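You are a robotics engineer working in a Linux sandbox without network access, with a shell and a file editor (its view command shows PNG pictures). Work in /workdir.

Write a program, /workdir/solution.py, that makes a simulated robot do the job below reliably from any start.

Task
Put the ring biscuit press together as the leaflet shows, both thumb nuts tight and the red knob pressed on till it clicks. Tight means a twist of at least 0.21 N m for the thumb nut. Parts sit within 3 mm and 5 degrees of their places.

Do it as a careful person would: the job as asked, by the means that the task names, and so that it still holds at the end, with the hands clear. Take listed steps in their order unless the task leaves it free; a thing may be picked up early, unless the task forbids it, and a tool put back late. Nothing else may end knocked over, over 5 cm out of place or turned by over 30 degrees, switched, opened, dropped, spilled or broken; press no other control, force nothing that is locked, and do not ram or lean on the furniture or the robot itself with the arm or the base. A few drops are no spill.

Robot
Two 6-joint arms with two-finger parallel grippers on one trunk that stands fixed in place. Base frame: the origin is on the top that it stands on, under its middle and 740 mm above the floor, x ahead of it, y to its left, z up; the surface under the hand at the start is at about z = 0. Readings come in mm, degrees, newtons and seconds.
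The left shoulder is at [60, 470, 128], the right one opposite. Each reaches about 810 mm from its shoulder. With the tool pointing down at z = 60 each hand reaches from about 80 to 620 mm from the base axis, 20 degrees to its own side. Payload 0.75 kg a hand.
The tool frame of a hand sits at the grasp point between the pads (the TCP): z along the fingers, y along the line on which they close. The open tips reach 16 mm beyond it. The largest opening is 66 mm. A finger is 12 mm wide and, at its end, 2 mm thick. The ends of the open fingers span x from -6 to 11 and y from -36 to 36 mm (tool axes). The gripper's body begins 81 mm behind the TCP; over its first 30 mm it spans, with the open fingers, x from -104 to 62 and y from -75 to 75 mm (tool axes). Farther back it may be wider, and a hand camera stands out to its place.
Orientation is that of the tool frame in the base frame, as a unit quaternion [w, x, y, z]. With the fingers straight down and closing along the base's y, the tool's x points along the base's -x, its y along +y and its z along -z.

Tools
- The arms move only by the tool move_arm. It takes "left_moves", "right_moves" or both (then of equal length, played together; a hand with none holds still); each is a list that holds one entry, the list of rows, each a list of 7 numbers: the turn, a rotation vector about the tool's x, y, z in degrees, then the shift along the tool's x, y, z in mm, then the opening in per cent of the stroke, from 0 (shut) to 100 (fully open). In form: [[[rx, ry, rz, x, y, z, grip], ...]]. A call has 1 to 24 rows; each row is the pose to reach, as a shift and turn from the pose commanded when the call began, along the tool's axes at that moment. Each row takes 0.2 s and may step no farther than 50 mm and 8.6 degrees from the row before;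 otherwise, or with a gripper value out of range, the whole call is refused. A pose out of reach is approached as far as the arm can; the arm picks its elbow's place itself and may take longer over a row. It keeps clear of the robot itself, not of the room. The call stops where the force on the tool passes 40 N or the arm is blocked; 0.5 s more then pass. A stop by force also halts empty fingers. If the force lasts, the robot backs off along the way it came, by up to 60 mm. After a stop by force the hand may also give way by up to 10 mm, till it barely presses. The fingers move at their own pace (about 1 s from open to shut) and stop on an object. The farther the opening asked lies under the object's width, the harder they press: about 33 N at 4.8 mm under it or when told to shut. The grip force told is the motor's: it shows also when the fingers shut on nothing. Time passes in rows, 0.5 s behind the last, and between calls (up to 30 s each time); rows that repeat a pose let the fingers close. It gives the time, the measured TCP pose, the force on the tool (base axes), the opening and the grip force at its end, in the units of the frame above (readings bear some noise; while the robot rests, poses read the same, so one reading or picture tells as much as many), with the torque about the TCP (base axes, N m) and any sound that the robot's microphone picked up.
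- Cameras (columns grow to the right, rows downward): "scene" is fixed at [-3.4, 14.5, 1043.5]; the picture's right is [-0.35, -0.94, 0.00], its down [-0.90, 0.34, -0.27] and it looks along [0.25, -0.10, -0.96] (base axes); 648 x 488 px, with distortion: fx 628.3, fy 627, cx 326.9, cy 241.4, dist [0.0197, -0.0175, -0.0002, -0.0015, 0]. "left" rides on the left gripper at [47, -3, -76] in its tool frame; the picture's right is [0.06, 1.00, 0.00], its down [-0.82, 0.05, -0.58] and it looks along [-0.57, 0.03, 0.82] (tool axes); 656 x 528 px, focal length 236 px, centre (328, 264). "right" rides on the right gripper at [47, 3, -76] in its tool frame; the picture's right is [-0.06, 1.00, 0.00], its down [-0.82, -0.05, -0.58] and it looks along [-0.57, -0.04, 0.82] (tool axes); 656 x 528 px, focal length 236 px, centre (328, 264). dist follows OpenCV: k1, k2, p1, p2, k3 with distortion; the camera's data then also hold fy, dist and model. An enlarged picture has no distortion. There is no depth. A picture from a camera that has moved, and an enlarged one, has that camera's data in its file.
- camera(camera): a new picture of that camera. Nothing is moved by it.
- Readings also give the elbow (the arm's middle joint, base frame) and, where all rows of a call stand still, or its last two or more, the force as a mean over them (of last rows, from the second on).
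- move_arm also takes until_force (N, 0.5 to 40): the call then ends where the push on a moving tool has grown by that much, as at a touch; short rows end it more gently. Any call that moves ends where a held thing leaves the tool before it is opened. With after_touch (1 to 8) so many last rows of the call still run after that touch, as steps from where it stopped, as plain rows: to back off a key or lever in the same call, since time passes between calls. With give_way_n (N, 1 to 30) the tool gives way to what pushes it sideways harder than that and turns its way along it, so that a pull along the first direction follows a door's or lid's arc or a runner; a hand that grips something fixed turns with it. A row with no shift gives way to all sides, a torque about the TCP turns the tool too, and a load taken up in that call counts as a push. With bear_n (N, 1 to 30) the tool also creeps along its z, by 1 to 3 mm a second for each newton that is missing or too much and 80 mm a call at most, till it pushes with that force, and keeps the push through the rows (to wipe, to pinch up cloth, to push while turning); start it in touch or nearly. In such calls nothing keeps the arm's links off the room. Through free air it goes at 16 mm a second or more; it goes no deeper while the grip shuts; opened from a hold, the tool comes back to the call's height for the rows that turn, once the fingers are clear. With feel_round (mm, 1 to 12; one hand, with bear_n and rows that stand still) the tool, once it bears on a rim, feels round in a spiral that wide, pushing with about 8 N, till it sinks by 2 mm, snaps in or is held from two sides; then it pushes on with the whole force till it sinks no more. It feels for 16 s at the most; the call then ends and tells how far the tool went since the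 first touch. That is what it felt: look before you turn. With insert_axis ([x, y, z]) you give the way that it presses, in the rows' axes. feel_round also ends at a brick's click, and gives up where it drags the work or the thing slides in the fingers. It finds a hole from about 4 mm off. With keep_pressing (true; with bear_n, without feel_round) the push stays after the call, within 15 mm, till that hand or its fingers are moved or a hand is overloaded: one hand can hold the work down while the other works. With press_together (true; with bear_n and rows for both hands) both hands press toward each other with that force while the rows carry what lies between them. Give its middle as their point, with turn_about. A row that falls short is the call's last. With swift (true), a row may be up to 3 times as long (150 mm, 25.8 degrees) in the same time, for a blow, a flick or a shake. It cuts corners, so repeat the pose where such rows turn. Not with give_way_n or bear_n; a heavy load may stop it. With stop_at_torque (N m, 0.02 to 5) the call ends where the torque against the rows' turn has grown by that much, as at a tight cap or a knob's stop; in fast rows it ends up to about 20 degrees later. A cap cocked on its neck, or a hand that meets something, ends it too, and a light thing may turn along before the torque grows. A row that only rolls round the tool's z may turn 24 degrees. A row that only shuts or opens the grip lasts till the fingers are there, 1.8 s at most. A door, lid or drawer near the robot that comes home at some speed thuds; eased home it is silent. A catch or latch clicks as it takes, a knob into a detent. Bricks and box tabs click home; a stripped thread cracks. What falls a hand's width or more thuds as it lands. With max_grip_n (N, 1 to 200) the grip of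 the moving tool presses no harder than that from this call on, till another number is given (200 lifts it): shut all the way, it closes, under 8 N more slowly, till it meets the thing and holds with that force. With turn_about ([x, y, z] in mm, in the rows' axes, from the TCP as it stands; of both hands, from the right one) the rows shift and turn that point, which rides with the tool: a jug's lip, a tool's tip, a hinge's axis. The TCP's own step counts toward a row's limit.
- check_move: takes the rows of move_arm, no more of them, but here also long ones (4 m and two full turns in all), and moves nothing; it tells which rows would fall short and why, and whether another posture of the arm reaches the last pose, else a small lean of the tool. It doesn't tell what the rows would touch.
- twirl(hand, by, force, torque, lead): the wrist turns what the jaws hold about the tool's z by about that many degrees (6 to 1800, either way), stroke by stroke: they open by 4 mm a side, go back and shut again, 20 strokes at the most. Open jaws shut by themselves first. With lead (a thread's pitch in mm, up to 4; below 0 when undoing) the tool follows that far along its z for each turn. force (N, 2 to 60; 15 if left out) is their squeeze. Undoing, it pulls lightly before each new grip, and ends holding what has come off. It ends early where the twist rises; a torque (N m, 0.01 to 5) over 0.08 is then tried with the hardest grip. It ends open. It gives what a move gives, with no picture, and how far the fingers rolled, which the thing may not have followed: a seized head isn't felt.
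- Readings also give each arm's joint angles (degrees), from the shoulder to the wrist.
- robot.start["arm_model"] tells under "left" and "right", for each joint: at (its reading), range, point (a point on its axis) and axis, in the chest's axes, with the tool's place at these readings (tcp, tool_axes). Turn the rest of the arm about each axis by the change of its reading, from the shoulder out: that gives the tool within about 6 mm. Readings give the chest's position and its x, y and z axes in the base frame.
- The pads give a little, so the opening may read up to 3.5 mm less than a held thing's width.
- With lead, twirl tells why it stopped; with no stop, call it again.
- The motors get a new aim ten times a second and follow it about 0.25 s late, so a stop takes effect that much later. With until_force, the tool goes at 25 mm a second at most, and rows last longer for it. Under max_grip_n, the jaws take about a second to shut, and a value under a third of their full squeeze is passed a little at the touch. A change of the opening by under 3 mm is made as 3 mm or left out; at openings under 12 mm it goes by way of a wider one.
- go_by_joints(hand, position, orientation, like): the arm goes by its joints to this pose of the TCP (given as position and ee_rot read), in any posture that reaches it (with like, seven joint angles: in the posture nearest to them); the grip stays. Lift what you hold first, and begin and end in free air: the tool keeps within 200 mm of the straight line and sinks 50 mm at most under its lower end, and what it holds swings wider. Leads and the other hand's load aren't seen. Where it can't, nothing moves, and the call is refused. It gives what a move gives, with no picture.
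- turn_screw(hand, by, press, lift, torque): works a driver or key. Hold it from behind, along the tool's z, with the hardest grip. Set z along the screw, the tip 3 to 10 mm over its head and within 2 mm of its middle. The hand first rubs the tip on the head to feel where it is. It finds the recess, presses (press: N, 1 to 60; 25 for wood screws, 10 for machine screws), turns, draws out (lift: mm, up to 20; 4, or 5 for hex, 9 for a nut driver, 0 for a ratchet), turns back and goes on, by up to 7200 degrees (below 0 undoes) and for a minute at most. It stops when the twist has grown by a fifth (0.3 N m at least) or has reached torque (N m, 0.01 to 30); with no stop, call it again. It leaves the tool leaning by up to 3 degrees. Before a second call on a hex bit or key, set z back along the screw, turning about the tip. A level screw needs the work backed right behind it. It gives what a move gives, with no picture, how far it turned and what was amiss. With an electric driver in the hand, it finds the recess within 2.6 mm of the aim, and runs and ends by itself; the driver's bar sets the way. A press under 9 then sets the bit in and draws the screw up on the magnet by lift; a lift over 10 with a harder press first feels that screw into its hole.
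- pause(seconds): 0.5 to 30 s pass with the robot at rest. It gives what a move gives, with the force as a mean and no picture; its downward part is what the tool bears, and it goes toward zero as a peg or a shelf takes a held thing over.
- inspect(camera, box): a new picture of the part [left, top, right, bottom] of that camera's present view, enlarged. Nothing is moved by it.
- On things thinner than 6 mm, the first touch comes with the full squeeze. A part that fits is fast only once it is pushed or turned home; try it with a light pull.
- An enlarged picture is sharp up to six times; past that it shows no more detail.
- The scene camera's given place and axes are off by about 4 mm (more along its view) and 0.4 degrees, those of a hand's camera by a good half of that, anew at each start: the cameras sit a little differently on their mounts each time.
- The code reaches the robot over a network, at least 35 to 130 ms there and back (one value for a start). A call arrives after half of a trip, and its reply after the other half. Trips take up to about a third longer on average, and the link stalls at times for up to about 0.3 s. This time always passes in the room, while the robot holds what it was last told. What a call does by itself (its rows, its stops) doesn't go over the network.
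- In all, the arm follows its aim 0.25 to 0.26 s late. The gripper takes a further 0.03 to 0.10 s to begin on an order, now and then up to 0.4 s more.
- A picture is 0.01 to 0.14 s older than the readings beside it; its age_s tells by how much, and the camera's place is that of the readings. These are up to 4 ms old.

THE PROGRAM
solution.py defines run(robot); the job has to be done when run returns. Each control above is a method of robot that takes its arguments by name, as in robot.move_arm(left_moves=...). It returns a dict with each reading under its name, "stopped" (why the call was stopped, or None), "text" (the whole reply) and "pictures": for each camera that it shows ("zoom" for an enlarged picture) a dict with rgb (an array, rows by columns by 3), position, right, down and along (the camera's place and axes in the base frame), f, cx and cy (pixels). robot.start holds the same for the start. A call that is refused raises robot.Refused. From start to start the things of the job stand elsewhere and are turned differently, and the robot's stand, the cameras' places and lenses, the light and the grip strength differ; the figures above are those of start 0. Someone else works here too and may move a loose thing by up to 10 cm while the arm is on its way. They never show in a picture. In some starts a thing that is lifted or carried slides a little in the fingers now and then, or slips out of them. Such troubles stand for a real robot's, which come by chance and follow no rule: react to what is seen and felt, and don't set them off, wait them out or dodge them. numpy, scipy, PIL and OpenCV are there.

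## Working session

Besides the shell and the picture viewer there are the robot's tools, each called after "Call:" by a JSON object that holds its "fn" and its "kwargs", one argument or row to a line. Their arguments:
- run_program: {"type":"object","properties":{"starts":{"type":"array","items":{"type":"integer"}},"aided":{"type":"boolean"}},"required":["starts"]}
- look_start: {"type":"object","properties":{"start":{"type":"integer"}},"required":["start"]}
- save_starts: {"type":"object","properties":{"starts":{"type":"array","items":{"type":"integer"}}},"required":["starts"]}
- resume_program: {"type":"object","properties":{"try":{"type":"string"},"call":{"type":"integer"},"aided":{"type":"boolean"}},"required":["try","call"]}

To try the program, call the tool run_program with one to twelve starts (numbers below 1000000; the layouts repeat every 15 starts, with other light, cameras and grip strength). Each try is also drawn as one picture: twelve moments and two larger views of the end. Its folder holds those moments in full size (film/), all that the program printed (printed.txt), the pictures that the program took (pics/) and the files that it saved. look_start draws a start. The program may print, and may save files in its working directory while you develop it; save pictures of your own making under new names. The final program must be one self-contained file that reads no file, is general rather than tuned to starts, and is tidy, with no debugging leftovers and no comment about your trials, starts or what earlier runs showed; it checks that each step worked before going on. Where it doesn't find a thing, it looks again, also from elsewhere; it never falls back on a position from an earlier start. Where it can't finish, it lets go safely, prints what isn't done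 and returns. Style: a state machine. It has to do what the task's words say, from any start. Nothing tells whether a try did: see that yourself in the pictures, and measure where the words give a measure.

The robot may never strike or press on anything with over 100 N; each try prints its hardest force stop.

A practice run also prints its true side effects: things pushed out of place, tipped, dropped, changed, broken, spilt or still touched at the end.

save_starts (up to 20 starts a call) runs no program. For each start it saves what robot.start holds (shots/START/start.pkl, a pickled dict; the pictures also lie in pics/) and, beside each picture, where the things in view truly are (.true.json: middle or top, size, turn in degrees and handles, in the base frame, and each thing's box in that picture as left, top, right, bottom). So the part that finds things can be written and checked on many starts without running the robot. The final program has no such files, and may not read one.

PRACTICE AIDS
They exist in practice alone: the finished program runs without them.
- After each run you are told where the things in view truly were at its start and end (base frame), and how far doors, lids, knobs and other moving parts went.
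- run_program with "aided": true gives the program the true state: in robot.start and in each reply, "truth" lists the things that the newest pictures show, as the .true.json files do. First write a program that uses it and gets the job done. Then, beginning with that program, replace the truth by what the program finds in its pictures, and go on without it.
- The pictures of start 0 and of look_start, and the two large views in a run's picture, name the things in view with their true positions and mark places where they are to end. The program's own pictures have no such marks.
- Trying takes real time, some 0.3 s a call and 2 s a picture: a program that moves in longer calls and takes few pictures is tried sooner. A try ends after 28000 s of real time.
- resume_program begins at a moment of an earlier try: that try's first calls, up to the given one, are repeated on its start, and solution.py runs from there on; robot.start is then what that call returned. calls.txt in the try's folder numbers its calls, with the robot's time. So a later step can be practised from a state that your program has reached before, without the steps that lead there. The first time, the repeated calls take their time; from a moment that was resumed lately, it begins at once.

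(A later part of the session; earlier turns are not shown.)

```bash
cd /workdir && cat src/x_job.py
```

```text
# ---------------------------------------------------------------- the job

STOCK = [('leaflet', 1), ('board', 2), ('knob', 1), ('cup', 1), ('yoke', 1), ('bridge', 1), ('dish', 1), ('plunger', 1),
         ('sleeve', 2), ('die', 1), ('nut', 2), ('barrel', 1)]
STATIONS = np.array([(x, y * side, 20) for x, y in ((300, 250), (470, 280), (140, 170), (280, 480), (400, 40))
                     for side in (1, -1)])
RECEIVERS = {'cup': 'yoke', 'die': 'cup', 'barrel': 'cup', 'plunger': 'barrel', 'bridge': 'plunger', 'knob': 'plunger'}
SEEN = 0.42  # the least share of the stand's edges that has to agree with a picture
FREE_TURN = NUT_TRAVEL / PITCH * 360 + 60  # how far a nut runs before it can meet the bridge
TIGHT = 0.21 + 0.07  # N m: the twist that is asked for, and the wrist's friction on top of it
FAULTS = (Trouble, ValueError, IndexError, np.linalg.LinAlgError, cv2.error)


class Job:
    """The state machine. Each state is a method that returns the next one."""

    def __init__(self, robot):
        self.rig, self.world = Rig(robot), World()
        self.done, self.troubles, self.shunned, self.stations = [], Counter(), [], []
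        self.step, self.picks, self.turned = LEAFLET_ORDER[0], Counter(), Counter()
        self.arm = self.grip = self.target = self.turning = None
        self.fall, self.gates, self.attempts, self.twists, self.upset = 0.0, [], 0, [], False

    def run(self):
        state = self.rise
        while state:
            try:
                state = state()
            except FAULTS as trouble:
                print('Trouble at the %s: %s' % (self.step[0], trouble))
                self.troubles[self.step] += 1
                state = self.recover if self.troubles[self.step] <= 6 else self.finish

    # ------------------------------------------------------------ moving and looking

    def go(self, arm, pose):
        """Move a hand by a clear way; if there is none, the other hand makes way first."""
        try:
            path = route(self.world, arm, pose)
        except Trouble:
            self.park(self.rig.other(arm))
            path = route(self.world, arm, pose)
        arm.drive(path)

    def park(self, arm):
        side = np.sign(arm.shoulder[1])
        pose = Pose(tool_rotation(-80 * side, 20), (290, 420 * side, 300))
        if max(arm.pose.gap(pose)) > 25:
            arm.drive(route(self.world, arm, pose))

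    def park_both(self):
        """Park the higher hand first; a hand that finds no way out is first drawn back and up a little."""
        for arm in sorted(self.rig.arms, key=lambda arm: -arm.pose.p[2]):
            try:
                self.park(arm)
            except Trouble:
                arm.line(arm.pose.shifted(30 * Z - 30 * arm.pose.axis))
        for arm in self.rig.arms:
            self.park(arm)

    def is_clear(self, arm, busy):
        return self.world.slack(arm, Pose.join([arm.pose]), OPEN, balls=busy)[0] > 2

    def make_room(self, poses):
        """Park the idle hand if it is where the working hand is to go."""
        idle = self.rig.other(self.arm)
        if not self.is_clear(idle, space_of(self.arm, Pose.join(poses))):
            self.park(idle)

    def watch(self, point, poses):
        """Bring the idle hand to where it sees a point from the side, clear of poses that the working hand takes."""
        idle, tool = self.rig.other(self.arm), self.arm.pose
        busy, ahead = space_of(self.arm, Pose.join([tool, *poses])), unit(flat(tool.axis - 0.3 * tool.R[:, 0]))

        def cost_of(sights):
            return 4 * (unit(flat(sights)) @ ahead) ** 2 + ((angle(sights, -Z) - 65) / 20) ** 2

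        camera = self.rig.camera(idle)
        across, down, depth = camera.local(point)
        in_view = 0 < depth < 400 and -0.9 < down / depth < -0.2 and abs(across / depth) < 0.6
        if not (in_view and cost_of(point - camera.p) < 1.5 and self.is_clear(idle, busy)):
            with suppress(Trouble):
                idle.drive(route(self.world, idle, plan_look(self.world, idle, point, 270, cost_of, busy)))

    def anchor(self, arm, view, others=()):
        """Learn from the press in a picture where the hand's camera truly was; tells whether it could."""
        press = self.world.press
        doubt = arm.model.expected(arm.q, press[0].middle)
        for leeway in (0, within((12, 12, 1), (0.3, 0.3, 4))):
            fit = locate([view], press, [*others, *self.world.loose], doubt + leeway)
            if fit.score > SEEN and fit.count > 60:
                arm.model.learn(arm.q, fit)
                view.camera, view.screens = self.rig.camera(arm), self.rig.screens(arm)
                return True
        return False

    def press_views(self, points, others=()):
        """Pictures round some points from the hands that see the press, and from one whose load hides it."""
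        marks = np.vstack([self.world.stand.pose([(-POST_X, 0, 190), (POST_X, 0, 190), (0, 0, 30)]), points])
        arms = sorted(self.rig.arms, key=lambda arm: arm is not self.arm)
        views = [self.rig.snap(arm, None if arm is self.arm else marks, 20) for arm in arms]
        anchored = [self.anchor(arm, view, others) for arm, view in zip(arms, views)]
        if not any(anchored):
            raise Trouble('the stand is not seen')
        return [view for arm, view, sure in zip(arms, views, anchored) if sure or arm.held]

    # ------------------------------------------------------------ states: finding the things

    def rise(self):
        for arm in self.rig.arms:
            way = Z + unit(flat(arm.shoulder - arm.pose.p))
            arm.line(arm.pose.shifted(way * max(300 - arm.pose.p[2], 0)), pace=25)
        return self.survey

    def survey(self):
        """Look over the table from the scene's camera and from both hands, parked at its sides."""
        rig, world = self.rig, self.world
        self.arm, self.upset = None, False
        self.park_both()
        scene = rig.overview()
        hands = [rig.snap(arm, box((60, 560), np.sign(arm.shoulder[1]) * np.array([-60, 440]), (0, 60)), grain=0.85)
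                 for arm in rig.arms]
        if not self.find_stand([scene]) and not world.stand and not self.find_stand(hands):
            self.stations = self.stations or list(STATIONS)
            for arm in rig.arms:
                x, y, _ = self.stations.pop(0)
                self.go(arm, Pose(tool_rotation(0, 10), (x, np.sign(y) * np.clip(abs(y), 200, 420), 340)))
            if not self.find_stand([rig.overview()]):
                raise Trouble('the stand is not found')
            return self.survey
        for arm, view in zip(rig.arms, hands):
            if not self.anchor(arm, view):
                self.look_at(arm, world.stand.middle)
        self.take_stock([scene, *hands])
        self.stations = [ghost.middle for ghost in world.ghosts[-1:]] + list(STATIONS)
        return self.audit if self.picks else self.search

    def audit(self):
        """See whether trouble has unseated the last part, or has left the next one on the press."""
        world, name = self.world, self.step[0]
        if self.done and not self.turned[self.done[-1]]:
            last = self.done[-1]
            part = world.placed.pop(last)
            if not self.judge(last, part.pose):
                world.placed[last] = part
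            if last not in world.placed:
                self.done.pop()
        if self.turned[self.step] < 360 and (world.placed.pop(self.step, None) or self.missing(name)):
            self.judge(self.step, seat_goal(world, self.step).poses[0])
        return self.search

    def find_stand(self, views):
        """Find the stand, and let what is on it follow if it has been moved."""
        world, found = self.world, None
        if world.stand:
            fit = locate(views, world.press, world.loose, within((15, 15, 2), (0.3, 0.3, 5)))
            found = Find(views[0], world.stand, World(), fit) if fit.score > SEEN else None
        if not found:
            found = find(views, 'stand', World())
            if not found or found.quality < 0.3:
                return False
        pose = found.grounded(world).pose
        world.stand = world.stand or Body('stand', pose)
        if world.stand.pose.R[:, 0] @ pose.R[:, 0] < 0:
            pose = pose @ Pose(about(Z, 180))
        if max(world.stand.pose.gap(pose)) > 3:
            motion = pose @ world.stand.pose.inv()
            for body in world.press:
                body.pose = motion @ body.pose
        return True

    def look_at(self, arm, point):
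        """Look down on a place from well above it."""
        pose = plan_look(self.world, arm, point, 360, lambda sights: ((angle(sights, -Z) - 25) / 20) ** 2,
                         space_of(self.rig.other(arm)))
        self.go(arm, pose)
        view = self.rig.snap(arm, point[None], 220, grain=0.85)
        self.anchor(arm, view)
        return view

    def missing(self, kind):
        return dict(STOCK)[kind] - sum(body.kind == kind for body in self.world.bodies)

    def take_stock(self, views):
        """Forget the things that the pictures do not bear out, and search them for those that are missing."""
        world = self.world
        for kind, _ in STOCK:
            store = world.loose if kind in KINDS else world.others
            for body in [body for body in store if body.kind == kind]:
                store.remove(body)
                found = weigh(views, body, world, within((5, 5, 3), 3 if kind in KINDS else (0.4, 0.4, 2)))
                if found.gain > -0.5:
                    store.append(found.grounded(world) if found.quality > 0.55 else body)
        for kind, _ in STOCK:
            for _ in range(self.missing(kind)):
                found = find(views, kind, world)
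                if not found or found.gain < 0.6:
                    break
                (world.loose if kind in KINDS else world.others).append(found.grounded(world))

    def search(self):
        """As long as a thing is missing, look from one more place."""
        if not any(self.missing(kind) for kind, _ in STOCK) or not self.stations:
            return self.choose
        point = self.stations.pop(0)
        arm = min(self.rig.arms, key=lambda arm: norm(arm.shoulder - point))
        with suppress(Trouble):
            self.park(self.rig.other(arm))
            view = self.look_at(arm, point)
            self.take_stock([view, self.rig.overview()])
        return self.search

    # ------------------------------------------------------------ states: taking a part

    def choose(self):
        """Take up the leaflet's next step: plan to bring its part, or first to put down what hinders that."""
        world, arms = self.world, self.rig.arms
        if len(self.done) == len(LEAFLET_ORDER):
            return self.finish
        self.step = LEAFLET_ORDER[len(self.done)]
        name, goal = self.step[0], seat_goal(world, self.step)
        if self.step in world.placed:
            return {'nut': self.reach_nut, 'knob': self.press_knob}.get(name, self.tick_off)
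        parts = [body for body in world.loose if body.kind == name]
        parts.sort(key=lambda body: norm(body.middle - goal.poses.p[0]))
        self.picks[self.step] += 1
        if not parts or self.picks[self.step] > 14:
            raise Trouble('it is not found, or not to be had')
        near = [body for body in world.loose if body.kind != name]
        near.sort(key=lambda body: body.distance(parts[0].middle))
        plans = [partial(plan_aside, part=body) for body in near if world.on_stand(body)]
        plans += [partial(plan_grip, part=part, goal=goal) for part in parts]
        plans += [partial(plan_aside, part=part, goal=goal) for part in parts]
        plans += [partial(plan_aside, part=body) for body in near[:2] if body.distance(parts[0].middle) < 110]
        self.grip = next(filter(None, (plan(world, arms, shunned=self.shunned) for plan in plans)), None)
        if not self.grip:
            world.loose.remove(parts[0])
            world.ghosts.append(parts[0])
            raise Trouble('no way to take it')
        self.arm = self.grip.arm
        return self.reach

    def tick_off(self):
        self.done.append(self.step)
        self.shunned = []
        return self.choose

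    def reach(self):
        """Bring the open hand before the part."""
        arm, grip = self.arm, self.grip
        before = grip.pick.shifted(-APPROACH * grip.pick.axis)
        self.make_room([before, grip.pick])
        arm.opening = gape(grip.part.kind, 16)
        self.shunned.append(grip.pick)
        self.go(arm, before)
        self.shunned.pop()
        return self.inspect_part

    def inspect_part(self):
        """See the part from close by, since it may lie otherwise than it seemed, or have been moved."""
        arm, grip, world, part = self.arm, self.grip, self.world, self.grip.part
        whole, close = self.rig.snap(arm), self.rig.snap(arm, corners(part), 15)
        world.loose.remove(part)
        found = weigh([close], part, world, within((8, 8, 4), 5))
        if found.quality < 0.75:
            other = find([whole], part.kind, world, part.middle, 140)
            if other and not alike(other.body, found.body):
                other = weigh([self.rig.snap(arm, corners(other.body), 15)], other.body, world, within((3, 3, 4), 5))
                found = max(found, other, key=lambda each: each.gain - 1e3 * (each.quality < 0.35))
        if found.quality < 0.35:
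            world.ghosts.append(part)
            self.shunned.append(grip.pick)
            raise Trouble('the %s is not where it seemed to be' % part.kind)
        old, part.pose = part.at(part.pose), twin(found.body, part)
        world.loose.append(part)
        tilt = angle(old.pose.axis, part.pose.axis)
        if KINDS[part.kind].plate:
            motion = part.pose @ old.pose.inv()
        else:
            motion = Pose().turned(swing(old.pose.axis, part.pose.axis), old.middle).shifted(part.middle - old.middle)
        grip.pick = motion @ grip.pick
        rise = sunk(part, world) * Z
        if tilt > 12 or old.pose.gap(motion @ old.pose)[1] > 12 or norm(part.middle - old.middle) > 22 \
                or not np.isfinite(pick_crowding(world, arm, part, grip.pick.shifted(rise + Z))):
            part.pose = part.pose.shifted(rise)
            return self.choose
        return self.grasp

    def grasp(self):
        arm, grip, world, part = self.arm, self.grip, self.world, self.grip.part
        self.shunned.append(grip.pick)
        arm.settle(grip.pick.shifted(-25 * grip.pick.axis), tries=1)
        arm.line(grip.pick.shifted(-3 * grip.pick.axis), pace=9)
        arm.line(grip.pick)
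        arm.grip(0)
        if not arm.spans(part.kind):
            arm.grip(gape(part.kind, 16))
            arm.line(grip.pick.shifted(-APPROACH * grip.pick.axis))
            raise Trouble('the fingers did not close on the %s' % part.kind)
        planned = arm.pose.inv() @ grip.pick
        arm.held = part.at((planned @ grip.in_hand).shifted(-Y * planned(PAD)[1]))
< truncated lines 302-347 >
...rm.held = load.moved(tool.inv() @ fit.motion)

    # ------------------------------------------------------------ states: putting it in place

    def tool_for(self, height, offset=0 * Z):
        """The tool's pose that holds the part at a height over its target."""
        return self.target.shifted(Z * height + offset) @ self.arm.held.pose.inv()

    def height(self):
        return self.arm.load.pose.p[2] - self.target.p[2]

    def dangles(self):
        """Whether a long part has slid so far that it hangs by its very end."""
        held = self.arm.held
        return KINDS[held.kind].slide > 0 and held.pose.local(PAD)[2] > held.shape.high[2] - 2

    def carry(self):
        """Bring the part over its place. If it is held lower than planned, it may be let go a little early."""
        arm, goal, kind = self.arm, self.grip.goal, KINDS[self.arm.held.kind]
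        for early in (0, 3):
            hold = arm.held.pose.inv().shifted(early * Z)
            put = plan_put(self.world, arm, arm.load, goal, hold)
            if put:
                break
        if not put or (goal.seat and self.dangles()):
            return self.set_aside
        self.target = put[0]
        self.fall = put_crowding(self.world, arm, arm.load, goal, self.target, hold)[1]
        tops = self.tool_for(goal.heights[-1] + 3).shifted(np.outer([1, 0.5, 0], goal.seat * kind.slide * Z))
        highest = next((top for top in tops if np.isfinite(posture_cost(arm, top))), tops[-1])
        lowest = self.tool_for(self.fall)
        way = [lowest, highest, lowest.shifted(-45 * lowest.axis)]
        self.make_room(way)
        self.go(arm, highest)
        if not goal.seat:
            return self.put_down
        self.watch(self.target.p + Z * goal.heights[-1], way)
        self.gates = kind.gates
        return self.align

    def set_aside(self):
        """Find a place on the table for the part as it is held; failing that, take it back to where it was."""
        arm, grip = self.arm, self.grip
        for goal in table_goals(self.world, arm.load):
            if plan_put(self.world, arm, arm.load, goal, arm.held.pose.inv()):
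                grip.goal = goal
                return self.carry
        self.target = sketch_of(arm.held.kind).rested(Pose.join([grip.pick @ arm.held.pose]), self.world)[0][0]
        self.go(arm, self.tool_for(APPROACH))
        return self.put_down

    def put_down(self):
        arm = self.arm
        with suppress(Trouble):
            self.see_load()
        arm.line(self.tool_for(7))
        arm.line(self.tool_for(-2.5), pace=4, free=False)
        self.world.loose.append(arm.load.at(Pose(arm.load.pose.R, flat(arm.load.pose.p) + Z * self.target.p[2])))
        self.let_go(-45 * arm.pose.axis)
        return self.survey if self.upset else self.choose

    def let_go(self, away):
        arm, name = self.arm, self.arm.held.kind
        arm.held = None
        arm.grip(gape(name, 8))
        arm.line(arm.pose.shifted(away), pace=15)

    def receiver(self):
        return self.world.placed.get((RECEIVERS.get(self.step[0]), 0))

    def align(self):
        """See from both hands how the part sits in the fingers and where its way in lies."""
        arm, world, receiver = self.arm, self.world, self.receiver()
        views = self.press_views(np.vstack([corners(arm.load), self.target.p + Z * self.gates[0]]), [arm.load])
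        self.see_load(views)
        if receiver:
            others = [body for body in world.bodies if body is not receiver] + [arm.load]
            found = refine(views, [receiver], others, within((0.7, 0.7, 0.3), 0.4), receiver.middle)
            receiver.pose = found.motion @ receiver.pose
        begun = len(self.gates) < len(KINDS[self.step[0]].gates)
        if angle(arm.load.pose.axis, Z) > 12 or (self.dangles() and not begun):
            if self.attempts > 3 or begun:
                raise Trouble('it has turned in the fingers')
            self.attempts += 1
            return self.carry
        if not KINDS[self.step[0]].plate:
            self.target = Pose(swing(arm.load.pose.axis, Z) @ arm.load.pose.R, self.target.p)
        return self.insert

    def lower(self, height):
        """Lower the part by short stages, so that it is never pushed hard; tells whether it got to a height."""
        stage = self.height()
        while stage > height:
            stage = max(self.height() - 12, height)
            if self.arm.line(self.tool_for(stage), pace=6, free=False) or self.height() > stage + 7.5:
                return False
        return True

    def pass_gate(self, gate, offset):
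        """Line the part up just over a hole or a post and lower it with a light push; stir it if it catches."""
        arm, plate = self.arm, KINDS[self.step[0]].plate
        points = [(-POST_X, 0, 0), (POST_X, 0, 0)] if plate else [(0, 0, 0)]
        for above in (6, 4.5, 3.5, 3, 2.5):
            arm.line(self.tool_for(gate + above, offset))
            if norm(flat(arm.load.pose(points) - self.target(points) - offset)).max() < 1.1 - above / 8:
                break
        below = max(gate - 7, -3)
        pushing = self.tool_for(below, offset)
        stopped = arm.line(pushing, pace=4, free=False)
        for width in (1.3, 2.6)[:1 + self.attempts]:
            if stopped or self.height() < max(below, 0) + 3:
                break
            phases = np.arange(22) * 45.0
            sizes = width * np.sin(np.linspace(0.3, np.pi, 22)) ** 0.5
            turns = about(Z, plate * np.degrees(sizes / POST_X) * 0.6 * level(phases * 0.6)[:, 1])
            stirring = pushing.turned(turns, self.target.p).shifted(level(phases) * sizes[:, None])
            stopped = arm.follow(stirring, free=False)
        if not arm.holding:
            raise Trouble('it has left the fingers')
        return self.height() < max(below, 0) + 3

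    def insert(self):
        """Lower the part through its gates and onto its seat, and let go there."""
        arm, receiver, kind = self.arm, self.receiver(), KINDS[self.step[0]]
        self.rig.sounds = ''
        for gate in self.gates:
            first = gate == kind.gates[0]
            offset = flat(receiver.pose(Z * receiver.shape.high[2]) - self.target.p) if receiver and first else 0 * Z
            if not (first or self.lower(gate + 12)) or not self.pass_gate(gate, offset):
                return self.back_out
        if self.height() > self.fall + 1 and not self.lower(self.fall - 2):
            return self.back_out
        self.let_go(Z * (POST_TOP + 25 - arm.pose.p[2]) if kind.plate else -45 * arm.pose.axis)
        return self.verify

    def back_out(self):
        """The part has caught: raise it over the gate that it has to pass."""
        self.attempts, gates = self.attempts + 1, KINDS[self.step[0]].gates
        if self.attempts > 4:
            raise Trouble('it does not go in')
        self.gates = [gate for gate in gates if gate < self.height() + 6] or gates
        self.arm.line(self.tool_for(max(self.gates[0] + 6, self.height() + 3)))
        return self.align

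    def verify(self):
        if not self.judge(self.step, self.target):
            raise Trouble('it is not seen in its place')
        return self.choose

    def judge(self, step, seat):
        """Look for a step's part on and over its seat, and tell whether it is seen.
        On its seat it counts as placed; otherwise it counts as loose, to be taken again."""
        world, part = self.world, Body(step[0], seat)
        rises = [Pose(p=Z * rise) for rise in np.arange(-3, KINDS[part.kind].gates[0] + 10, 9)]
        views = self.press_views(np.vstack([corners(part), corners(part) + rises[-1].p]), [part])
        fit = locate(views, [part], world.bodies, within(1.5, 1.5))
        if fit.score < 0.58:
            other = relocate(views, part, world.bodies, within(5, 10), rises, fit)
            in_colour = max(Find(view, part, world, other).quality for view in views)
            if (other.worth if part.kind == 'plunger' else in_colour) > 0.54:
                fit = other
        if fit.score < 0.47:
            return False
        errors = np.abs(change_of(fit.motion, part.middle)) - 1.5 * np.sqrt(np.diag(fit.doubt))
        part.pose = fit.motion @ part.pose
        if np.any(errors[:5] > (2.6, 2.6, 3 if part.pose.p[2] > seat.p[2] else 12, 3.2, 3.2)):
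            world.loose.append(part)
        else:
            world.placed[step] = part
        return True

    # ------------------------------------------------------------ states: the nuts and the knob

    def reach_nut(self):
        """Bring a hand round the nut, at the beginning of its swing."""
        nut = self.world.placed[self.step]
        point = seat_goal(self.world, self.step).poses.p[0] + 12.5 * Z
        self.turning = turning = plan_turning(self.world, self.rig.arms, nut, point)
        self.arm = arm = turning.arm
        above, swings = turning.tools(0) @ turning.DRAWN_BACK, turning.tools(np.linspace(0, turning.arc, 6))
        self.make_room([above, swings])
        arm.opening, self.twists = turning.GAPE, []
        self.go(arm, above)
        self.watch(point, [swings])
        self.anchor(arm, self.rig.snap(arm))
        arm.line(turning.tools(0, self.nut_drop()))
        return self.spin

    def nut_drop(self, turn=0):
        return np.minimum((self.turned[self.step] + turn) / 360 * PITCH, NUT_TRAVEL)

    def twist(self):
        """The twist that the nut takes from the hand, the wrist's friction included."""
        return self.arm.torque @ self.arm.pose.axis / self.arm.pose.axis[2]

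    def swing_hand(self, turns, drops, opening):
        """Open or shut the fingers, then swing the hand quickly about the nut."""
        arm = self.arm
        commands = arm.commands(arm.model.joints(self.turning.tools(turns, drops)))[0]
        stopped = arm.send(Pose.join([arm.sent, commands]), opening, swift=True)
        if stopped or (opening == 0 and not arm.spans('nut')):
            raise Trouble('the hand lost its hold on it: %s' % stopped)

    def swing_back(self, turn):
        """Let go of the nut and swing back in an arch, so that the fingertips cannot catch the bridge."""
        turns = np.linspace(turn, 0, int(turn / 24) + 2)
        self.swing_hand(np.array([turn, *turns, 0]), self.nut_drop() - np.append(np.full(len(turns) + 1, 9), 0),
                        self.turning.GAPE)

    def spin(self):
        """Run the nut down its thread by one quick stroke."""
        self.arm.settle(self.turning.tools(0, self.nut_drop()), within=2.5, tries=2)
        arc = min(self.turning.arc, FREE_TURN - self.turned[self.step])
        if arc < 30:
            return self.tighten
        turns = np.linspace(0, arc, int(arc / 24) + 2)[1:]
        self.swing_hand(turns, self.nut_drop(turns), 0)
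        self.turned[self.step] = FREE_TURN if self.twist() > 0.22 else self.turned[self.step] + arc
        self.swing_back(arc)
        return self.spin

    def tighten(self):
        """Turn the nut on in small steps, till its twist has twice been read as tight."""
        arm, turn = self.arm, 0.0
        arm.grip(0)
        while sum(twist > TIGHT for twist in self.twists) < 2 and sum(twist > 0.16 for twist in self.twists) < 10:
            stride = 8 if max(self.twists[-3:], default=0) > 0.13 else 22
            if turn + stride > self.turning.arc:
                self.turned[self.step] += turn
                self.swing_back(turn)
                if self.turned[self.step] > FREE_TURN + 1500:
                    raise Trouble('it does not come tight')
                return self.spin
            turn += stride
            stopped = arm.follow(self.turning.tools(turn - stride * np.array([2, 1, 0]) / 3, NUT_TRAVEL), free=False)
            if stopped or not arm.spans('nut'):
                raise Trouble('the hand lost its hold on it: %s' % stopped)
            self.twists.append(self.twist())
        arm.grip(self.turning.GAPE)
        arm.line(self.turning.tools(turn) @ Turning.DRAWN_BACK)
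        return self.check_nut

    def check_nut(self):
        """The nut has to be down on the bridge, and to have taken enough twist."""
        nut, seat = self.world.placed.pop(self.step), seat_goal(self.world, self.step).poses[0]
        nut.pose = seat.shifted(-NUT_TRAVEL * Z)
        fit = locate(self.press_views(corners(nut), [nut]), [nut], self.world.bodies, within((0.7, 0.7, 3), 1))
        self.world.placed[self.step] = nut
        gap = change_of(fit.motion, nut.middle)[2]
        if max(self.twists) < TIGHT - 0.03 or (fit.score > 0.5 and gap > 3):
            self.turned[self.step] = FREE_TURN - max(gap - 1.5, 0) / PITCH * 360
            raise Trouble('it is not tight')
        print('A nut is tight: the twist was read as %.2f N m.' % max(self.twists))
        return self.tick_off

    def press_knob(self):
        """Push on the knob with the shut fingertips, ever harder, till it is heard to snap on."""
        knob = self.world.placed[self.step]
        if 'snap' not in self.rig.sounds:
            arm, touch = plan_push(self.world, self.rig.arms, knob, knob.pose(Z * knob.shape.high[2]))
            self.arm = arm
            self.make_room([touch])
            arm.opening = 0
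            self.go(arm, touch.shifted(25 * Z))
            self.anchor(arm, self.rig.snap(arm))
            arm.settle(touch.shifted(7 * Z), within=2, tries=2)
            for depth in np.arange(2, 45, 4.0):
                stopped = arm.follow(touch.shifted(np.outer([2 - depth, -depth], Z)), free=False, hold=2)
                if stopped or 'snap' in self.rig.sounds or arm.force[2] > 33:
                    break
            arm.line(touch.shifted(35 * Z), free=False)
        if 'snap' not in self.rig.sounds:
            raise Trouble('it did not click')
        return self.tick_off

    # ------------------------------------------------------------ states: trouble and the end

    def recover(self):
        """Put down what is still held, and look afresh."""
        arm, self.upset = self.arm, True
        if arm and arm.holding:
            if self.world.on_stand(arm.load):
                self.lift()
            return self.set_aside
        if arm and (arm.held or arm.opening == 0):
            arm.grip(gape(arm.held.kind, 8) if arm.held else Turning.GAPE)
            arm.held = None
        for arm in self.rig.arms:
            arm.opening = OPEN if arm.pose.p[2] > 260 else arm.opening
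        return self.survey

    def finish(self):
        """Let go of anything that is held, take the hands clear and tell what is left undone."""
        with suppress(*FAULTS):
            state = self.recover
            while state != self.survey:
                state = state()
        with suppress(*FAULTS):
            self.park_both()
        undone = [name for name, _ in LEAFLET_ORDER[len(self.done):]]
        print('Not done: %s.' % ', '.join(undone) if undone else 'The press is put together.')
```

```bash
cd /workdir && cat src/c_parts.py src/d_search.py
```

```text
# ---------------------------------------------------------------- the press and its parts (mm)

POST_X, POST_TOP, PITCH = 62.0, 200.0, 1.25


def stand_shape():
    shape = Shape().plate(190, 110, 19, fillet=3.5, feet=2.6).turned([(27.3, 19), (33, 19), (33, 22.8), (27.3, 22.8)])
    for x in (-POST_X, POST_X):
        shape.turned([(0, 19), (9, 19), (9, 75), (5, 75), (5, 181.5), (3.9, 181.5), (3.9, 197.5), (2.9, POST_TOP),
                      (0, POST_TOP)], (x, 0), smooth=(5, 6))
    return shape


SHAPES = {
    'stand': stand_shape(),
    'dish': Shape().turned([(0, 0), (25, 0), (25, 18), (22, 18), (22, 3), (0, 3)]),
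    'yoke': Shape().plate(156, 58, 10, [(-POST_X, 5.5), (0, 24), (POST_X, 5.5)]),
    'cup': Shape().turned([(15.5, 0), (23.5, 0), (23.5, 14), (28, 14), (28, 23), (21.7, 23), (20.6, 21.5),
                           (20.6, 3.5), (15.5, 3.5)]),
    'die': Shape().turned([(16.6, 0), (20, 0), (20, 4.4), (16.6, 4.4)])
                  .turned([(0, 0), (5.8, 0), (5.8, 30), (0, 30)]),
    'barrel': Shape().turned([(18.2, 0), (20, 0), (20, 88), (18.2, 88)]),
    'plunger': Shape().turned([(0, 0), (17.2, 0), (17.2, 15), (5, 15), (5, 127), (3.8, 128), (0, 128)]),
    'sleeve': Shape().turned([(5.5, 0), (9, 0), (9, 85), (5.5, 85)]),
    'bridge': Shape().plate(156, 30, 12, [(-POST_X, 5.5), (0, 6), (POST_X, 5.5)]),
    'nut': Shape().turned([(4.2, 0), (7.8, 0), (7.8, 5.7), (13.9, 5.7), (13.9, 16), (4.2, 16)]),
    'knob': Shape().turned([(5.7, 0), (14, 0), (14, 13.5), (21, 15.5), (21, 24.3), (17.5, 28), (10, 31.3), (0, 32),
                            (0, 12), (5.7, 12)], smooth=(5, 6)),
    'peg': Shape().turned([(0, 0), (5, 0), (5, 22), (0, 22)]),
    'board': Shape().plate(220, 220, 8, fillet=1.5),
    'leaflet': Hull(np.array([(x, y, z) for x, z in ((-96, 0), (57, 265), (96, 0)) for y in (-210, 210)])),
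}


class Kind:
    """How a part is handled. seat: the height of its bottom when it is put in place. width: what the fingers span.
    holds: heights of the pads on it, or for a plate places along it, best first. gates: heights over the seat
    where it has to find a hole or a post. lean: the range of the tool's tilt from its axis when it is put in place.
    rests: tilts at which it may be put down. fall: how far it may drop down the posts by itself.
    slide: the room that is left under it while it is carried, since it may slide in the fingers."""

    def __init__(self, seat, width, holds, gates, lean=(0, 100), rests=(0,), fall=0.0, slide=0.0, reversible=False,
                 plate=False):
        self.seat, self.width, self.holds, self.gates, self.lean = seat, width, holds, gates, lean
        self.rests, self.fall, self.slide, self.reversible, self.plate = rests, fall, slide, reversible, plate


KINDS = {
    'dish': Kind(19, 50, (14, 17, 9), (4,), rests=(0, 90)),
    'yoke': Kind(75, 58, (0, -8, 8, -16, 16), (125, 107), (-45, 45), fall=70, reversible=True, plate=True),
    'cup': Kind(71, 56, (24.5, 26, 19), (14,), rests=(0, 72)),
    'die': Kind(74.5, 11.6, (27, 24), (19.5,), rests=(0, 61)),
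    'barrel': Kind(79, 40, (66, 55, 44, 76), (25, 15), rests=(0, 90), slide=20, reversible=True),
    'plunger': Kind(104.5, 10, (85, 100, 75), (62.5,), rests=(0, 96), slide=20),
    'sleeve': Kind(85, 18, (68, 55, 43), (115, 97), rests=(0, 90), slide=20, reversible=True),
    'bridge': Kind(170, 30, (0, -8, 8), (62.5, 30, 12), (-45, 45), reversible=True, plate=True),
    'nut': Kind(189, 27.6, (12, 14, 10), (11,), (0, 70), rests=(0, 90)),
    'knob': Kind(222, 42, (21, 19), (10.5,), (0, 120), rests=(0, 95)),
}
NUT_TRAVEL = 7.0
LEAFLET_ORDER = [('dish', 0), ('yoke', 0), ('cup', 0), ('die', 0), ('barrel', 0), ('plunger', 0), ('sleeve', -1),
                 ('sleeve', 1), ('bridge', 0), ('nut', -1), ('nut', 1), ('knob', 0)]


# ---------------------------------------------------------------- finding things

PAINTS = {'stand': 'green', 'leaflet': 'print', 'board': 'blue', 'knob': 'red', 'cup': 'brass', 'yoke': 'white',
          'bridge': 'green', 'dish': 'white', 'plunger': 'white', 'sleeve': 'black', 'die': 'black', 'nut': 'brass',
          'barrel': 'steel'}
PAINTED_UP_TO = {'stand': 19, 'plunger': 15}
TABLE_LOW, TABLE_HIGH = np.array([-10, -600]), np.array([760, 640])


def evenly(rows, count):
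    return rows[np.linspace(0, len(rows) - 1, count).astype(int)]


def on_table(points):
    return np.all((points[:, :2] > TABLE_LOW) & (points[:, :2] < TABLE_HIGH), 1)


def mean_at(paint, u, v):
    return cv2.remap(paint, u, v, cv2.INTER_NEAREST, borderValue=0.2).mean(1)


class Sketch:
    """The points by which a thing is known: within its coloured part, on its edges and just outside its outline.
    The barrel mirrors what is round it, so it is known by its bright rim."""

    def __init__(self, kind):
        self.kind, self.body = kind, Body(kind, Pose())
        self.turned = kind in KINDS and not KINDS[kind].plate
        shape, self.top = self.body.shape, PAINTED_UP_TO.get(kind, np.inf)
        points = np.random.default_rng(0).uniform(shape.low, shape.high, (20000, 3))
        points = points[shape.distance(points) < -0.6]
        self.weight, self.inner = points.mean(0), points[points[:, 2] < self.top][:28]
        if kind == 'barrel':
            self.inner[:20] = 19.1 * level(np.arange(20) * 18) + 87.5 * Z
        rims = np.vstack([shape.edges(eye, self.body.radius / 4)[0] for eye in 900 * unit([[1, 1, 1], [-1, -1, -1]])])
        self.rims = rims[np.unique(np.argmax(rims @ unit(np.random.default_rng(0).normal(size=(120, 3))).T, 0))]

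    @lru_cache(None)
    def seen_from(self, polar, azimuth):
        """Edge points, points a step along the edge from them and points outside; and the edges' length in radii."""
        shape = self.body.shape
        eye = self.body.centre + about(Z, azimuth) @ about(Y, polar) @ Z * max(400, 3 * self.body.radius)
        points, tangents, outs = shape.edges(eye, self.body.radius / 20)
        shown = np.flatnonzero(~shape.blocks(points + 0.25 * outs, eye - points))
        outer = (points + outs * (3 + self.body.radius / 25))[points[:, 2] <= self.top]
        outer = outer[~shape.blocks(np.tile(eye, (len(outer), 1)), 2 * (outer - eye))]
        chosen = evenly(shown, 64)
        return np.vstack([points[chosen], (points + 0.3 * tangents)[chosen], evenly(outer, 24)]), len(shown) / 20

    def marks(self, view, poses):
        """Columns and rows of those points for each pose, and the edges' lengths."""
        eyes = poses.inv()(view.camera.p) - self.body.centre
        azimuths, step = heading(eyes), 6 if self.turned else 15
        if self.turned:
            poses, azimuths = poses @ Pose(about(Z, azimuths)), 0 * azimuths
        keys = angle(eyes, Z) // step * 1000 + (azimuths + 7.5) % 360 // 15
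        u, v = np.zeros((2, len(poses), 152), np.float32)
        lengths = np.zeros(len(poses))
        for key in np.unique(keys):
            group = keys == key
            points, lengths[group] = self.seen_from((key // 1000 + 0.5) * step, key % 1000 * 15)
            u[group], v[group] = view.cast(poses[group], points)
        return u, v, lengths

    def likeness(self, view, paint, poses, blur):
        """How well each pose fits a picture, with blur mm of leeway at the edges."""
        u, v, lengths = self.marks(view, poses)
        bins = bins_of(v[:, :64] - v[:, 64:128], u[:, 64:128] - u[:, :64])
        edges = view.response(u[:, :64], v[:, :64], bins, blur / view.scale(np.median(poses.p, 0))).mean(1)
        colour = mean_at(paint, *view.cast(poses, self.inner)) - 0.7 * mean_at(paint, u[:, 128:], v[:, 128:])
        return (edges - 0.15) * (lengths / 10) ** 0.3 + colour * 0.5

    def rotations(self, random, count):
        """Ways in which the thing may stand or lie. The leaflet faces the robot."""
        tilts, span = np.zeros(count), 50 if self.kind == 'leaflet' else 180
        if self.turned:
            tilts = random.choice([0, 180, 90], count, p=[0.7, 0.1, 0.2])
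            tilts = np.where(random.random(count) < 0.5, tilts, random.uniform(0, 125, count))
        elif self.kind in KINDS:
            tilts = random.uniform(0, 35, count) * (random.random(count) < 0.2)
        roll = random.choice([0, 0, 0, 90], count) * (self.kind == 'bridge')
        return about(Z, random.uniform(-span, span, count)) @ about(Y, tilts) @ about(X, roll)

    def sown(self, random, eye, sights, count):
        """Random poses on the table, each with a coloured point on one of some lines of sight."""
        sights, R = sights[random.integers(len(sights), size=count)], self.rotations(random, count)
        marks = apply(R, self.inner[random.integers(len(self.inner), size=count)])
        heights = marks[:, 2] - (R[:, 2] @ self.rims.T).min(1) + 4
        return Pose(R, eye + sights * ((heights - eye[2]) / sights[:, 2])[:, None] - marks)

    def rested(self, poses, world):
        """The poses raised or lowered till the thing lies on what is under it, and how likely it is to stay so.
        The dish is too squat to stay on its side."""
        rims = (poses.R.reshape(-1, 3) @ self.rims.T).reshape(len(poses), 3, -1) + poses.p[..., None]
        gaps = rims[:, 2] - (world.ground(rims[:, 0], rims[:, 1]) if self.kind in KINDS else 0)
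        lowest = gaps.min(1, keepdims=True)
        touching = gaps < lowest + 2 + self.body.radius / 25
        for leaflet in [body for body in world.others if body.kind == 'leaflet']:
            near = leaflet.distance(poses.p) < 2 * self.body.radius
            touching[near] |= np.abs(leaflet.distance(rims[near].swapaxes(1, 2) - lowest[near, None] * Z)) < 9
        levers = rims[:, :2] - poses(self.weight)[:, :2, None]
        overhang = np.max([np.where(touching, way[0] * levers[:, 0] + way[1] * levers[:, 1], 99).min(1)
                           for way in level(TURNS[::3])], 0)
        upright = np.abs(poses.axis[:, 2]) if self.kind in ('barrel', 'sleeve') else poses.axis[:, 2]
        odds = 0.55 + 0.35 * ramp(overhang, 16, 1) + 0.1 * ramp(upright, 0.97, 0.995)
        return poses.shifted(-lowest * Z), odds * np.where((np.abs(upright) < 0.85) & (self.kind == 'dish'), 0.75, 1)


sketch_of = lru_cache(None)(Sketch)


class Find:
    """A thing as fitted in a picture. quality tells how well it fits there; gain also counts how much it explains,
    and how likely it is to lie so. A part that is up on the press is seen against the press, and may lie any way.
    A plunger whose head is hidden is judged by its rod."""

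    def __init__(self, view, body, world, fit):
        body = body.moved(fit.motion)
        self.body = body = right_way_up(view, body, world) if body.kind == 'dish' else body
        self.view, sketch, poses = view, sketch_of(body.kind), Pose.join([body.pose])
        seen = sketch.inner[~view.hidden(body.pose(sketch.inner), world.bodies)]
        self.quality = self.gain = 0.0
        if fit.count and (len(seen) > 4 or body.kind == 'plunger'):
            rested, odds = sketch.rested(poses, world)
            aloft = body.kind in KINDS and body.pose.p[2] > rested.p[0, 2] + 15 and world.on_stand(body)
            paint = view.paint(PAINTS[body.kind], world.loose if aloft else world.bodies)
            u, v, lengths = sketch.marks(view, poses)
            shown = ramp(fit.count * max(5 * view.scale(body.middle), 0.5) / (lengths[0] * body.radius), 0, 0.7)
            inside = mean_at(paint, *view.cast(poses, seen))[0] if len(seen) > 4 else 0.5
            outside = mean_at(paint, u[:, 128:], v[:, 128:])[0]
            self.quality = fit.score * fit.count / (fit.count + 6) * ramp(inside, 0.1, 0.7) * shown ** 0.5
            self.quality *= plainness(view, body, world) if body.kind == 'barrel' else 1 - 0.8 * outside * (not aloft)
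            behind, eye = view.reach(view.project(body.pose(sketch.inner)), 0), view.camera.p
            printed = sum(other.blocks(behind, eye).mean() for other in world.others if other.kind == 'leaflet')
            chance = (0.28 + 0.1 * printed if body.kind in KINDS else 0.15) * shown
            self.gain = max((self.quality * max(odds[0], aloft) - chance) * fit.count ** 0.4, -1.2)

    def grounded(self, world):
        """The body slid along the line of sight: a part till it is not sunk, another thing till it stands level."""
        body, sight = self.body, self.view.camera.p - self.body.middle
        if body.kind in KINDS:
            return body.at(body.pose.shifted(sight / sight[2] * sunk(body, world)))
        pivot = body.pose(Z * PAINTED_UP_TO.get(body.kind, body.centre[2]))
        pose = body.pose.turned(swing(body.pose.axis, Z), pivot)
        return body.at(pose.shifted(-sight / sight[2] * pose.p[2]))


def right_way_up(view, dish, world):
    """The dish, turned over if need be. Its outline is the same both ways, but only its open end has an inner rim."""
    is_open = dish.pose.local(view.camera.p)[2] > dish.centre[2]
    rim, onward = (dish.pose(22 * level(TURNS + turn) + Z * (18.1 if is_open else -0.1)) for turn in (0, 1))
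    pixels, shown = view.project(rim), ~view.hidden(rim, world.bodies)
    normals, spread = unit(view.project(onward) - pixels)[:, ::-1] * [-1, 1], max(0.35 / view.scale(dish.middle), 0.8)
    offsets, clear = view.match(pixels, normals, spread)
    clear = (clear * (np.abs(offsets) < 1.5 * spread))[shown]
    if len(clear) > 6 and (clear.mean() < 0.2 if is_open else clear.mean() > 0.6):
        return dish.at(dish.pose @ Pose().turned(about(Y, 180), dish.centre))
    return dish


def plainness(view, barrel, world):
    """How evenly coloured a barrel is along its length, as a true one is and a patterned cloth is not."""
    around = level(heading(barrel.pose.local(view.camera.p)) + np.arange(-40, 41, 20))
    points = barrel.pose((20.5 * around[:, None] + np.outer(np.arange(9, 80, 10), Z)).reshape(-1, 3))
    shown = ~view.hidden(points, world.bodies).reshape(len(around), -1)
    tones = cv2.remap(view.tone, np.float32(view.project(points)).reshape(len(around), -1, 2), None, cv2.INTER_NEAREST)
    jumps = norm(np.diff(tones, axis=1))[shown[:, 1:] & shown[:, :-1]]
    return ramp(np.median(jumps), 0.3, 0.13) if len(jumps) else 0.5


def sunk(part, world):
    """How far a part seems to lie in what is under it."""
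    return max(sketch_of(part.kind).rested(Pose.join([part.pose]), world)[0].p[0, 2] - part.pose.p[2], 0)


def seeds_of(view, contrast, kind, others, near, reach, random):
    """Lines of sight, each 1 mm down, to pixels that stand out by a thing's colour."""
    weights = np.maximum(contrast[::2, ::2], 0).ravel().astype(float) ** 3 + 1e-9
    rows, columns = np.divmod(random.choice(len(weights), 12000, p=weights / weights.sum()), contrast[0, ::2].size)
    points = view.reach(2.0 * np.column_stack([columns, rows]), 20)
    rays = (points - view.camera.p) / (view.camera.p[2] - 20)
    keep = on_table(points) & (contrast[2 * rows, 2 * columns] > 0.1) & (view.camera.local(points)[:, 2] < 2.2 * view.f)
    if near is not None:
        keep &= norm(np.cross(unit(rays), near - view.camera.p)) < reach + Body(kind, Pose()).radius
    lifted = points - rays * (75 if kind == 'barrel' else 0) * (random.random((len(rays), 1)) < 0.5)
    return rays[keep][~view.hidden(lifted[keep], others)]


def leaders(order, places, axes):
    """The first few in an order that differ in place or axis, at most five for one place."""
    chosen, crowd = [], np.zeros(len(places))
    while len(order) and len(chosen) < 36:
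        chosen.append(order[0])
        near = norm(places[order] - places[order[0]]) < 1
        crowd[order[near]] += 1
        order = order[~(near & (norm(axes[order] - axes[order[0]]) < 1)) & (crowd[order] < 5)]
    return np.array(chosen)


def clash(body, other):
    """Whether one body lies deep in another."""
    if norm(body.middle - other.middle) > body.radius + other.radius or other.kind in ('board', 'peg'):
        return False
    sketch = sketch_of(body.kind)
    return np.mean(other.distance(body.pose(sketch.inner)) < 0.5) > 0.2 \
        or other.distance(body.pose(sketch.rims)).min() < -4 - other.radius / 25


def candidates(view, kind, world, near, reach):
    """Poses of a thing that fit a picture: a swarm is sown on pixels of its colour and bred."""
    sketch, random, count = sketch_of(kind), np.random.default_rng(0), 24000
    paint = view.paint(PAINTS[kind], world.bodies)
    span = int(2 * sketch.body.radius / view.scale(300 * X if near is None else near)) | 1
    contrast = paint - 0.8 * cv2.blur(paint, (span, span)) * (kind in KINDS)
    rays = seeds_of(view, contrast, kind, world.bodies, near, reach, random)
    if len(rays) < 5:
        return []
    swarm = sketch.sown(random, view.camera.p, rays, count)
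    swarm = swarm[np.argsort(0.3 * random.random(count) - mean_at(contrast, *view.cast(swarm, sketch.inner)))[:7000]]
    for blur in np.geomspace(3 + sketch.body.radius / 15, max(0.8, 1.4 * view.scale(np.median(swarm.p, 0))), 7):
        swarm, odds = sketch.rested(swarm, world)
        middles = swarm(sketch.body.centre)
        scores = sketch.likeness(view, paint, swarm, blur) + 0.5 * odds + on_table(middles)
        scores -= 0 if near is None else norm(middles - near) > reach
        best = leaders(np.argsort(-scores)[:3000], middles / (8 + sketch.body.radius / 3), swarm.axis / 0.35)
        elders, parents = swarm[best], best[(len(best) * random.random(1800) ** 2).astype(int)]
        sizes = blur * random.choice([0.4, 1, 2], (len(parents), 1))
        turns = random.normal(size=(len(parents), 3)) * np.degrees(sizes / sketch.body.radius)
        turns[:, :2] *= (random.random((len(parents), 1)) < 0.6) * (1 if sketch.turned else 0.3 * (kind in KINDS))
        young = swarm[parents].turned(rot(turns), middles[parents])
        swarm = Pose.join([elders, young.shifted(random.normal(size=turns.shape) * sizes * 0.6)])
        if blur > 2.5 and sketch.turned:
            spots = elders(sketch.inner).reshape(-1, 3)
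            swarm = Pose.join([swarm, sketch.sown(random, view.camera.p, spots - view.camera.p, 2500)])
    bodies, others = (Body(kind, elders[i]) for i in range(len(elders))), world.bodies + FIXTURES * (kind in KINDS)
    return list(islice((body for body in bodies if not any(clash(body, other) for other in others)), 7))


def weigh(views, body, world, doubt, first=None):
    """Fit a body in each picture, or in each but that of a first Find. Gives the best Find, with the gain of all."""
    finds = [first if first and view is first.view
             else Find(view, body, world, locate([view], [body], world.bodies, doubt)) for view in views]
    best, total = max(finds, key=lambda each: each.gain), sum(each.gain for each in finds)
    best.gain = total * 0.4 ** sum(alike(best.body, ghost, 25, 30) for ghost in world.ghosts if ghost.kind == body.kind)
    return best


def find(views, kind, world, near=None, reach=np.inf):
    """Search pictures for a thing that the world doesn't hold yet, within reach of a point. What is found in one
    picture is tried in the others. Gives a Find, or None."""
    doubt, finds = within((4, 4, 3), 5 if kind in KINDS else (0.4, 0.4, 3)), []
    for view in views:
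        fits = [(body, refine([view], [body], world.bodies, doubt, body.middle, spreads=(2.5, 1.5, 1)))
                for body in candidates(view, kind, world, near, reach)]
        found = sorted((Find(view, body, world, fit) for body, fit in fits), key=lambda each: -each.gain)
        for first in found[:3]:
            if first.gain > 0 and not any(alike(first.body, each.body) for each in finds):
                finds.append(weigh(views, first.body, world, doubt, first))
    return max((each for each in finds if each.gain > 0), key=lambda each: each.gain, default=None)


def alike(body, other, shift=6, tilt=8):
    return norm(body.middle - other.middle) < shift and angle(body.pose.axis, twin(other, body).axis) < tilt


def twin(part, like):
    """Of the poses in which a part looks the same, the one that is turned least from that of another."""
    kind, turns = KINDS.get(part.kind), [0 * Z]
    if kind and kind.reversible:
        turns += [180 * X, 180 * Y, 180 * Z]
    poses = part.pose @ Pose().turned(rot(turns), part.centre)
    return poses[np.argmin(poses.gap(like.pose)[1])]
```

```bash
cd /workdir && sed -n 298,350p src/x_job.py
```

```text
            arm.line(grip.pick.shifted(-APPROACH * grip.pick.axis))
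            raise Trouble('the fingers did not close on the %s' % part.kind)
        planned = arm.pose.inv() @ grip.pick
        arm.held = part.at((planned @ grip.in_hand).shifted(-Y * planned(PAD)[1]))
        world.loose.remove(part)
        if part.kind == 'sleeve' and abs(part.pose.axis[2]) > 0.99 and 48 < part.middle[2] < 56:
            world.others.append(Body('peg', Pose(p=flat(part.middle) + 6 * Z)))
        return self.lift

    def lift(self):
        """Lift the part straight up, off the posts if it is on them; under an arm's foot, draw it out first."""
        arm, load = self.arm, self.arm.load
        kind, balls = KINDS[load.kind], filling(load)
        height = APPROACH
        if self.world.on_stand(load) and load.pose.p[2] > kind.seat - 5:
            height = max(height, kind.seat + kind.gates[0] + HOVER - load.pose.p[2])
        for foot in FIXTURES[-2:]:
            overlap = 12 - np.min(foot.distance(flat(balls[:, :3]) + 50 * Z) - balls[:, 3])
            if overlap > 0:
                arm.line(arm.pose.shifted(6 * Z))
                arm.line(arm.pose.shifted(3 * Z + overlap * unit(flat(load.middle - foot.middle))))
        if arm.line(arm.pose.shifted(Z * height)) or not arm.holding:
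            raise Trouble('the %s did not come up' % load.kind)
        return self.check_hold

    def check_hold(self):
        """See how the part sits in the fingers before it is carried."""
        self.see_load()
        self.attempts = 0
        return self.carry

    def see_load(self, views=None):
        """Fit the held part in pictures. It may have slid down between the pads, or swung about them."""
        arm, others = self.arm, self.world.bodies
        views = views or [self.rig.snap(arm, np.vstack([corners(arm.load), corners(arm.load) - 20 * Z]), 15)]
        tool, across, load = arm.pose, arm.pose.R[:, 1], arm.load
        pads = tool([(3, side * arm.width / 2, z) for side in (1, -1) for z in (-8, 3, 14)])
        slides = [Pose(p=slide * (across * across[2] - Z)) for slide in range(7, 50, 7)]
        slides = [slide for slide in slides if load.moved(slide).distance(pads).min() < 7]
        fit = locate(views, [load], others, within(2.5, 5), tool(PAD))
        fit = relocate(views, load, others, within((4, 2, 4), (3, 7, 3), tool.R), slides, fit)
        swings = [Pose().turned(about(across, turn), tool(PAD)) for turn in range(-135, 136, 15)]
        to_end = load.pose.local(tool(PAD))[2] + 4 - load.shape.high[2]
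        for slide in (0, to_end) if KINDS[load.kind].slide else (0,):
            if fit.score < 0.55:
                guesses = [swung @ Pose(p=slide * load.pose.axis) for swung in swings]
                fit = relocate(views, load, others, within((7, 2, 7), (4, 9, 4), tool.R), guesses, fit)
        if fit.score < 0.36:
            raise Trouble('the %s is not seen in the hand' % load.kind)
        arm.held = load.moved(tool.inv() @ fit.motion)

    # ------------------------------------------------------------ states: putting it in place
```

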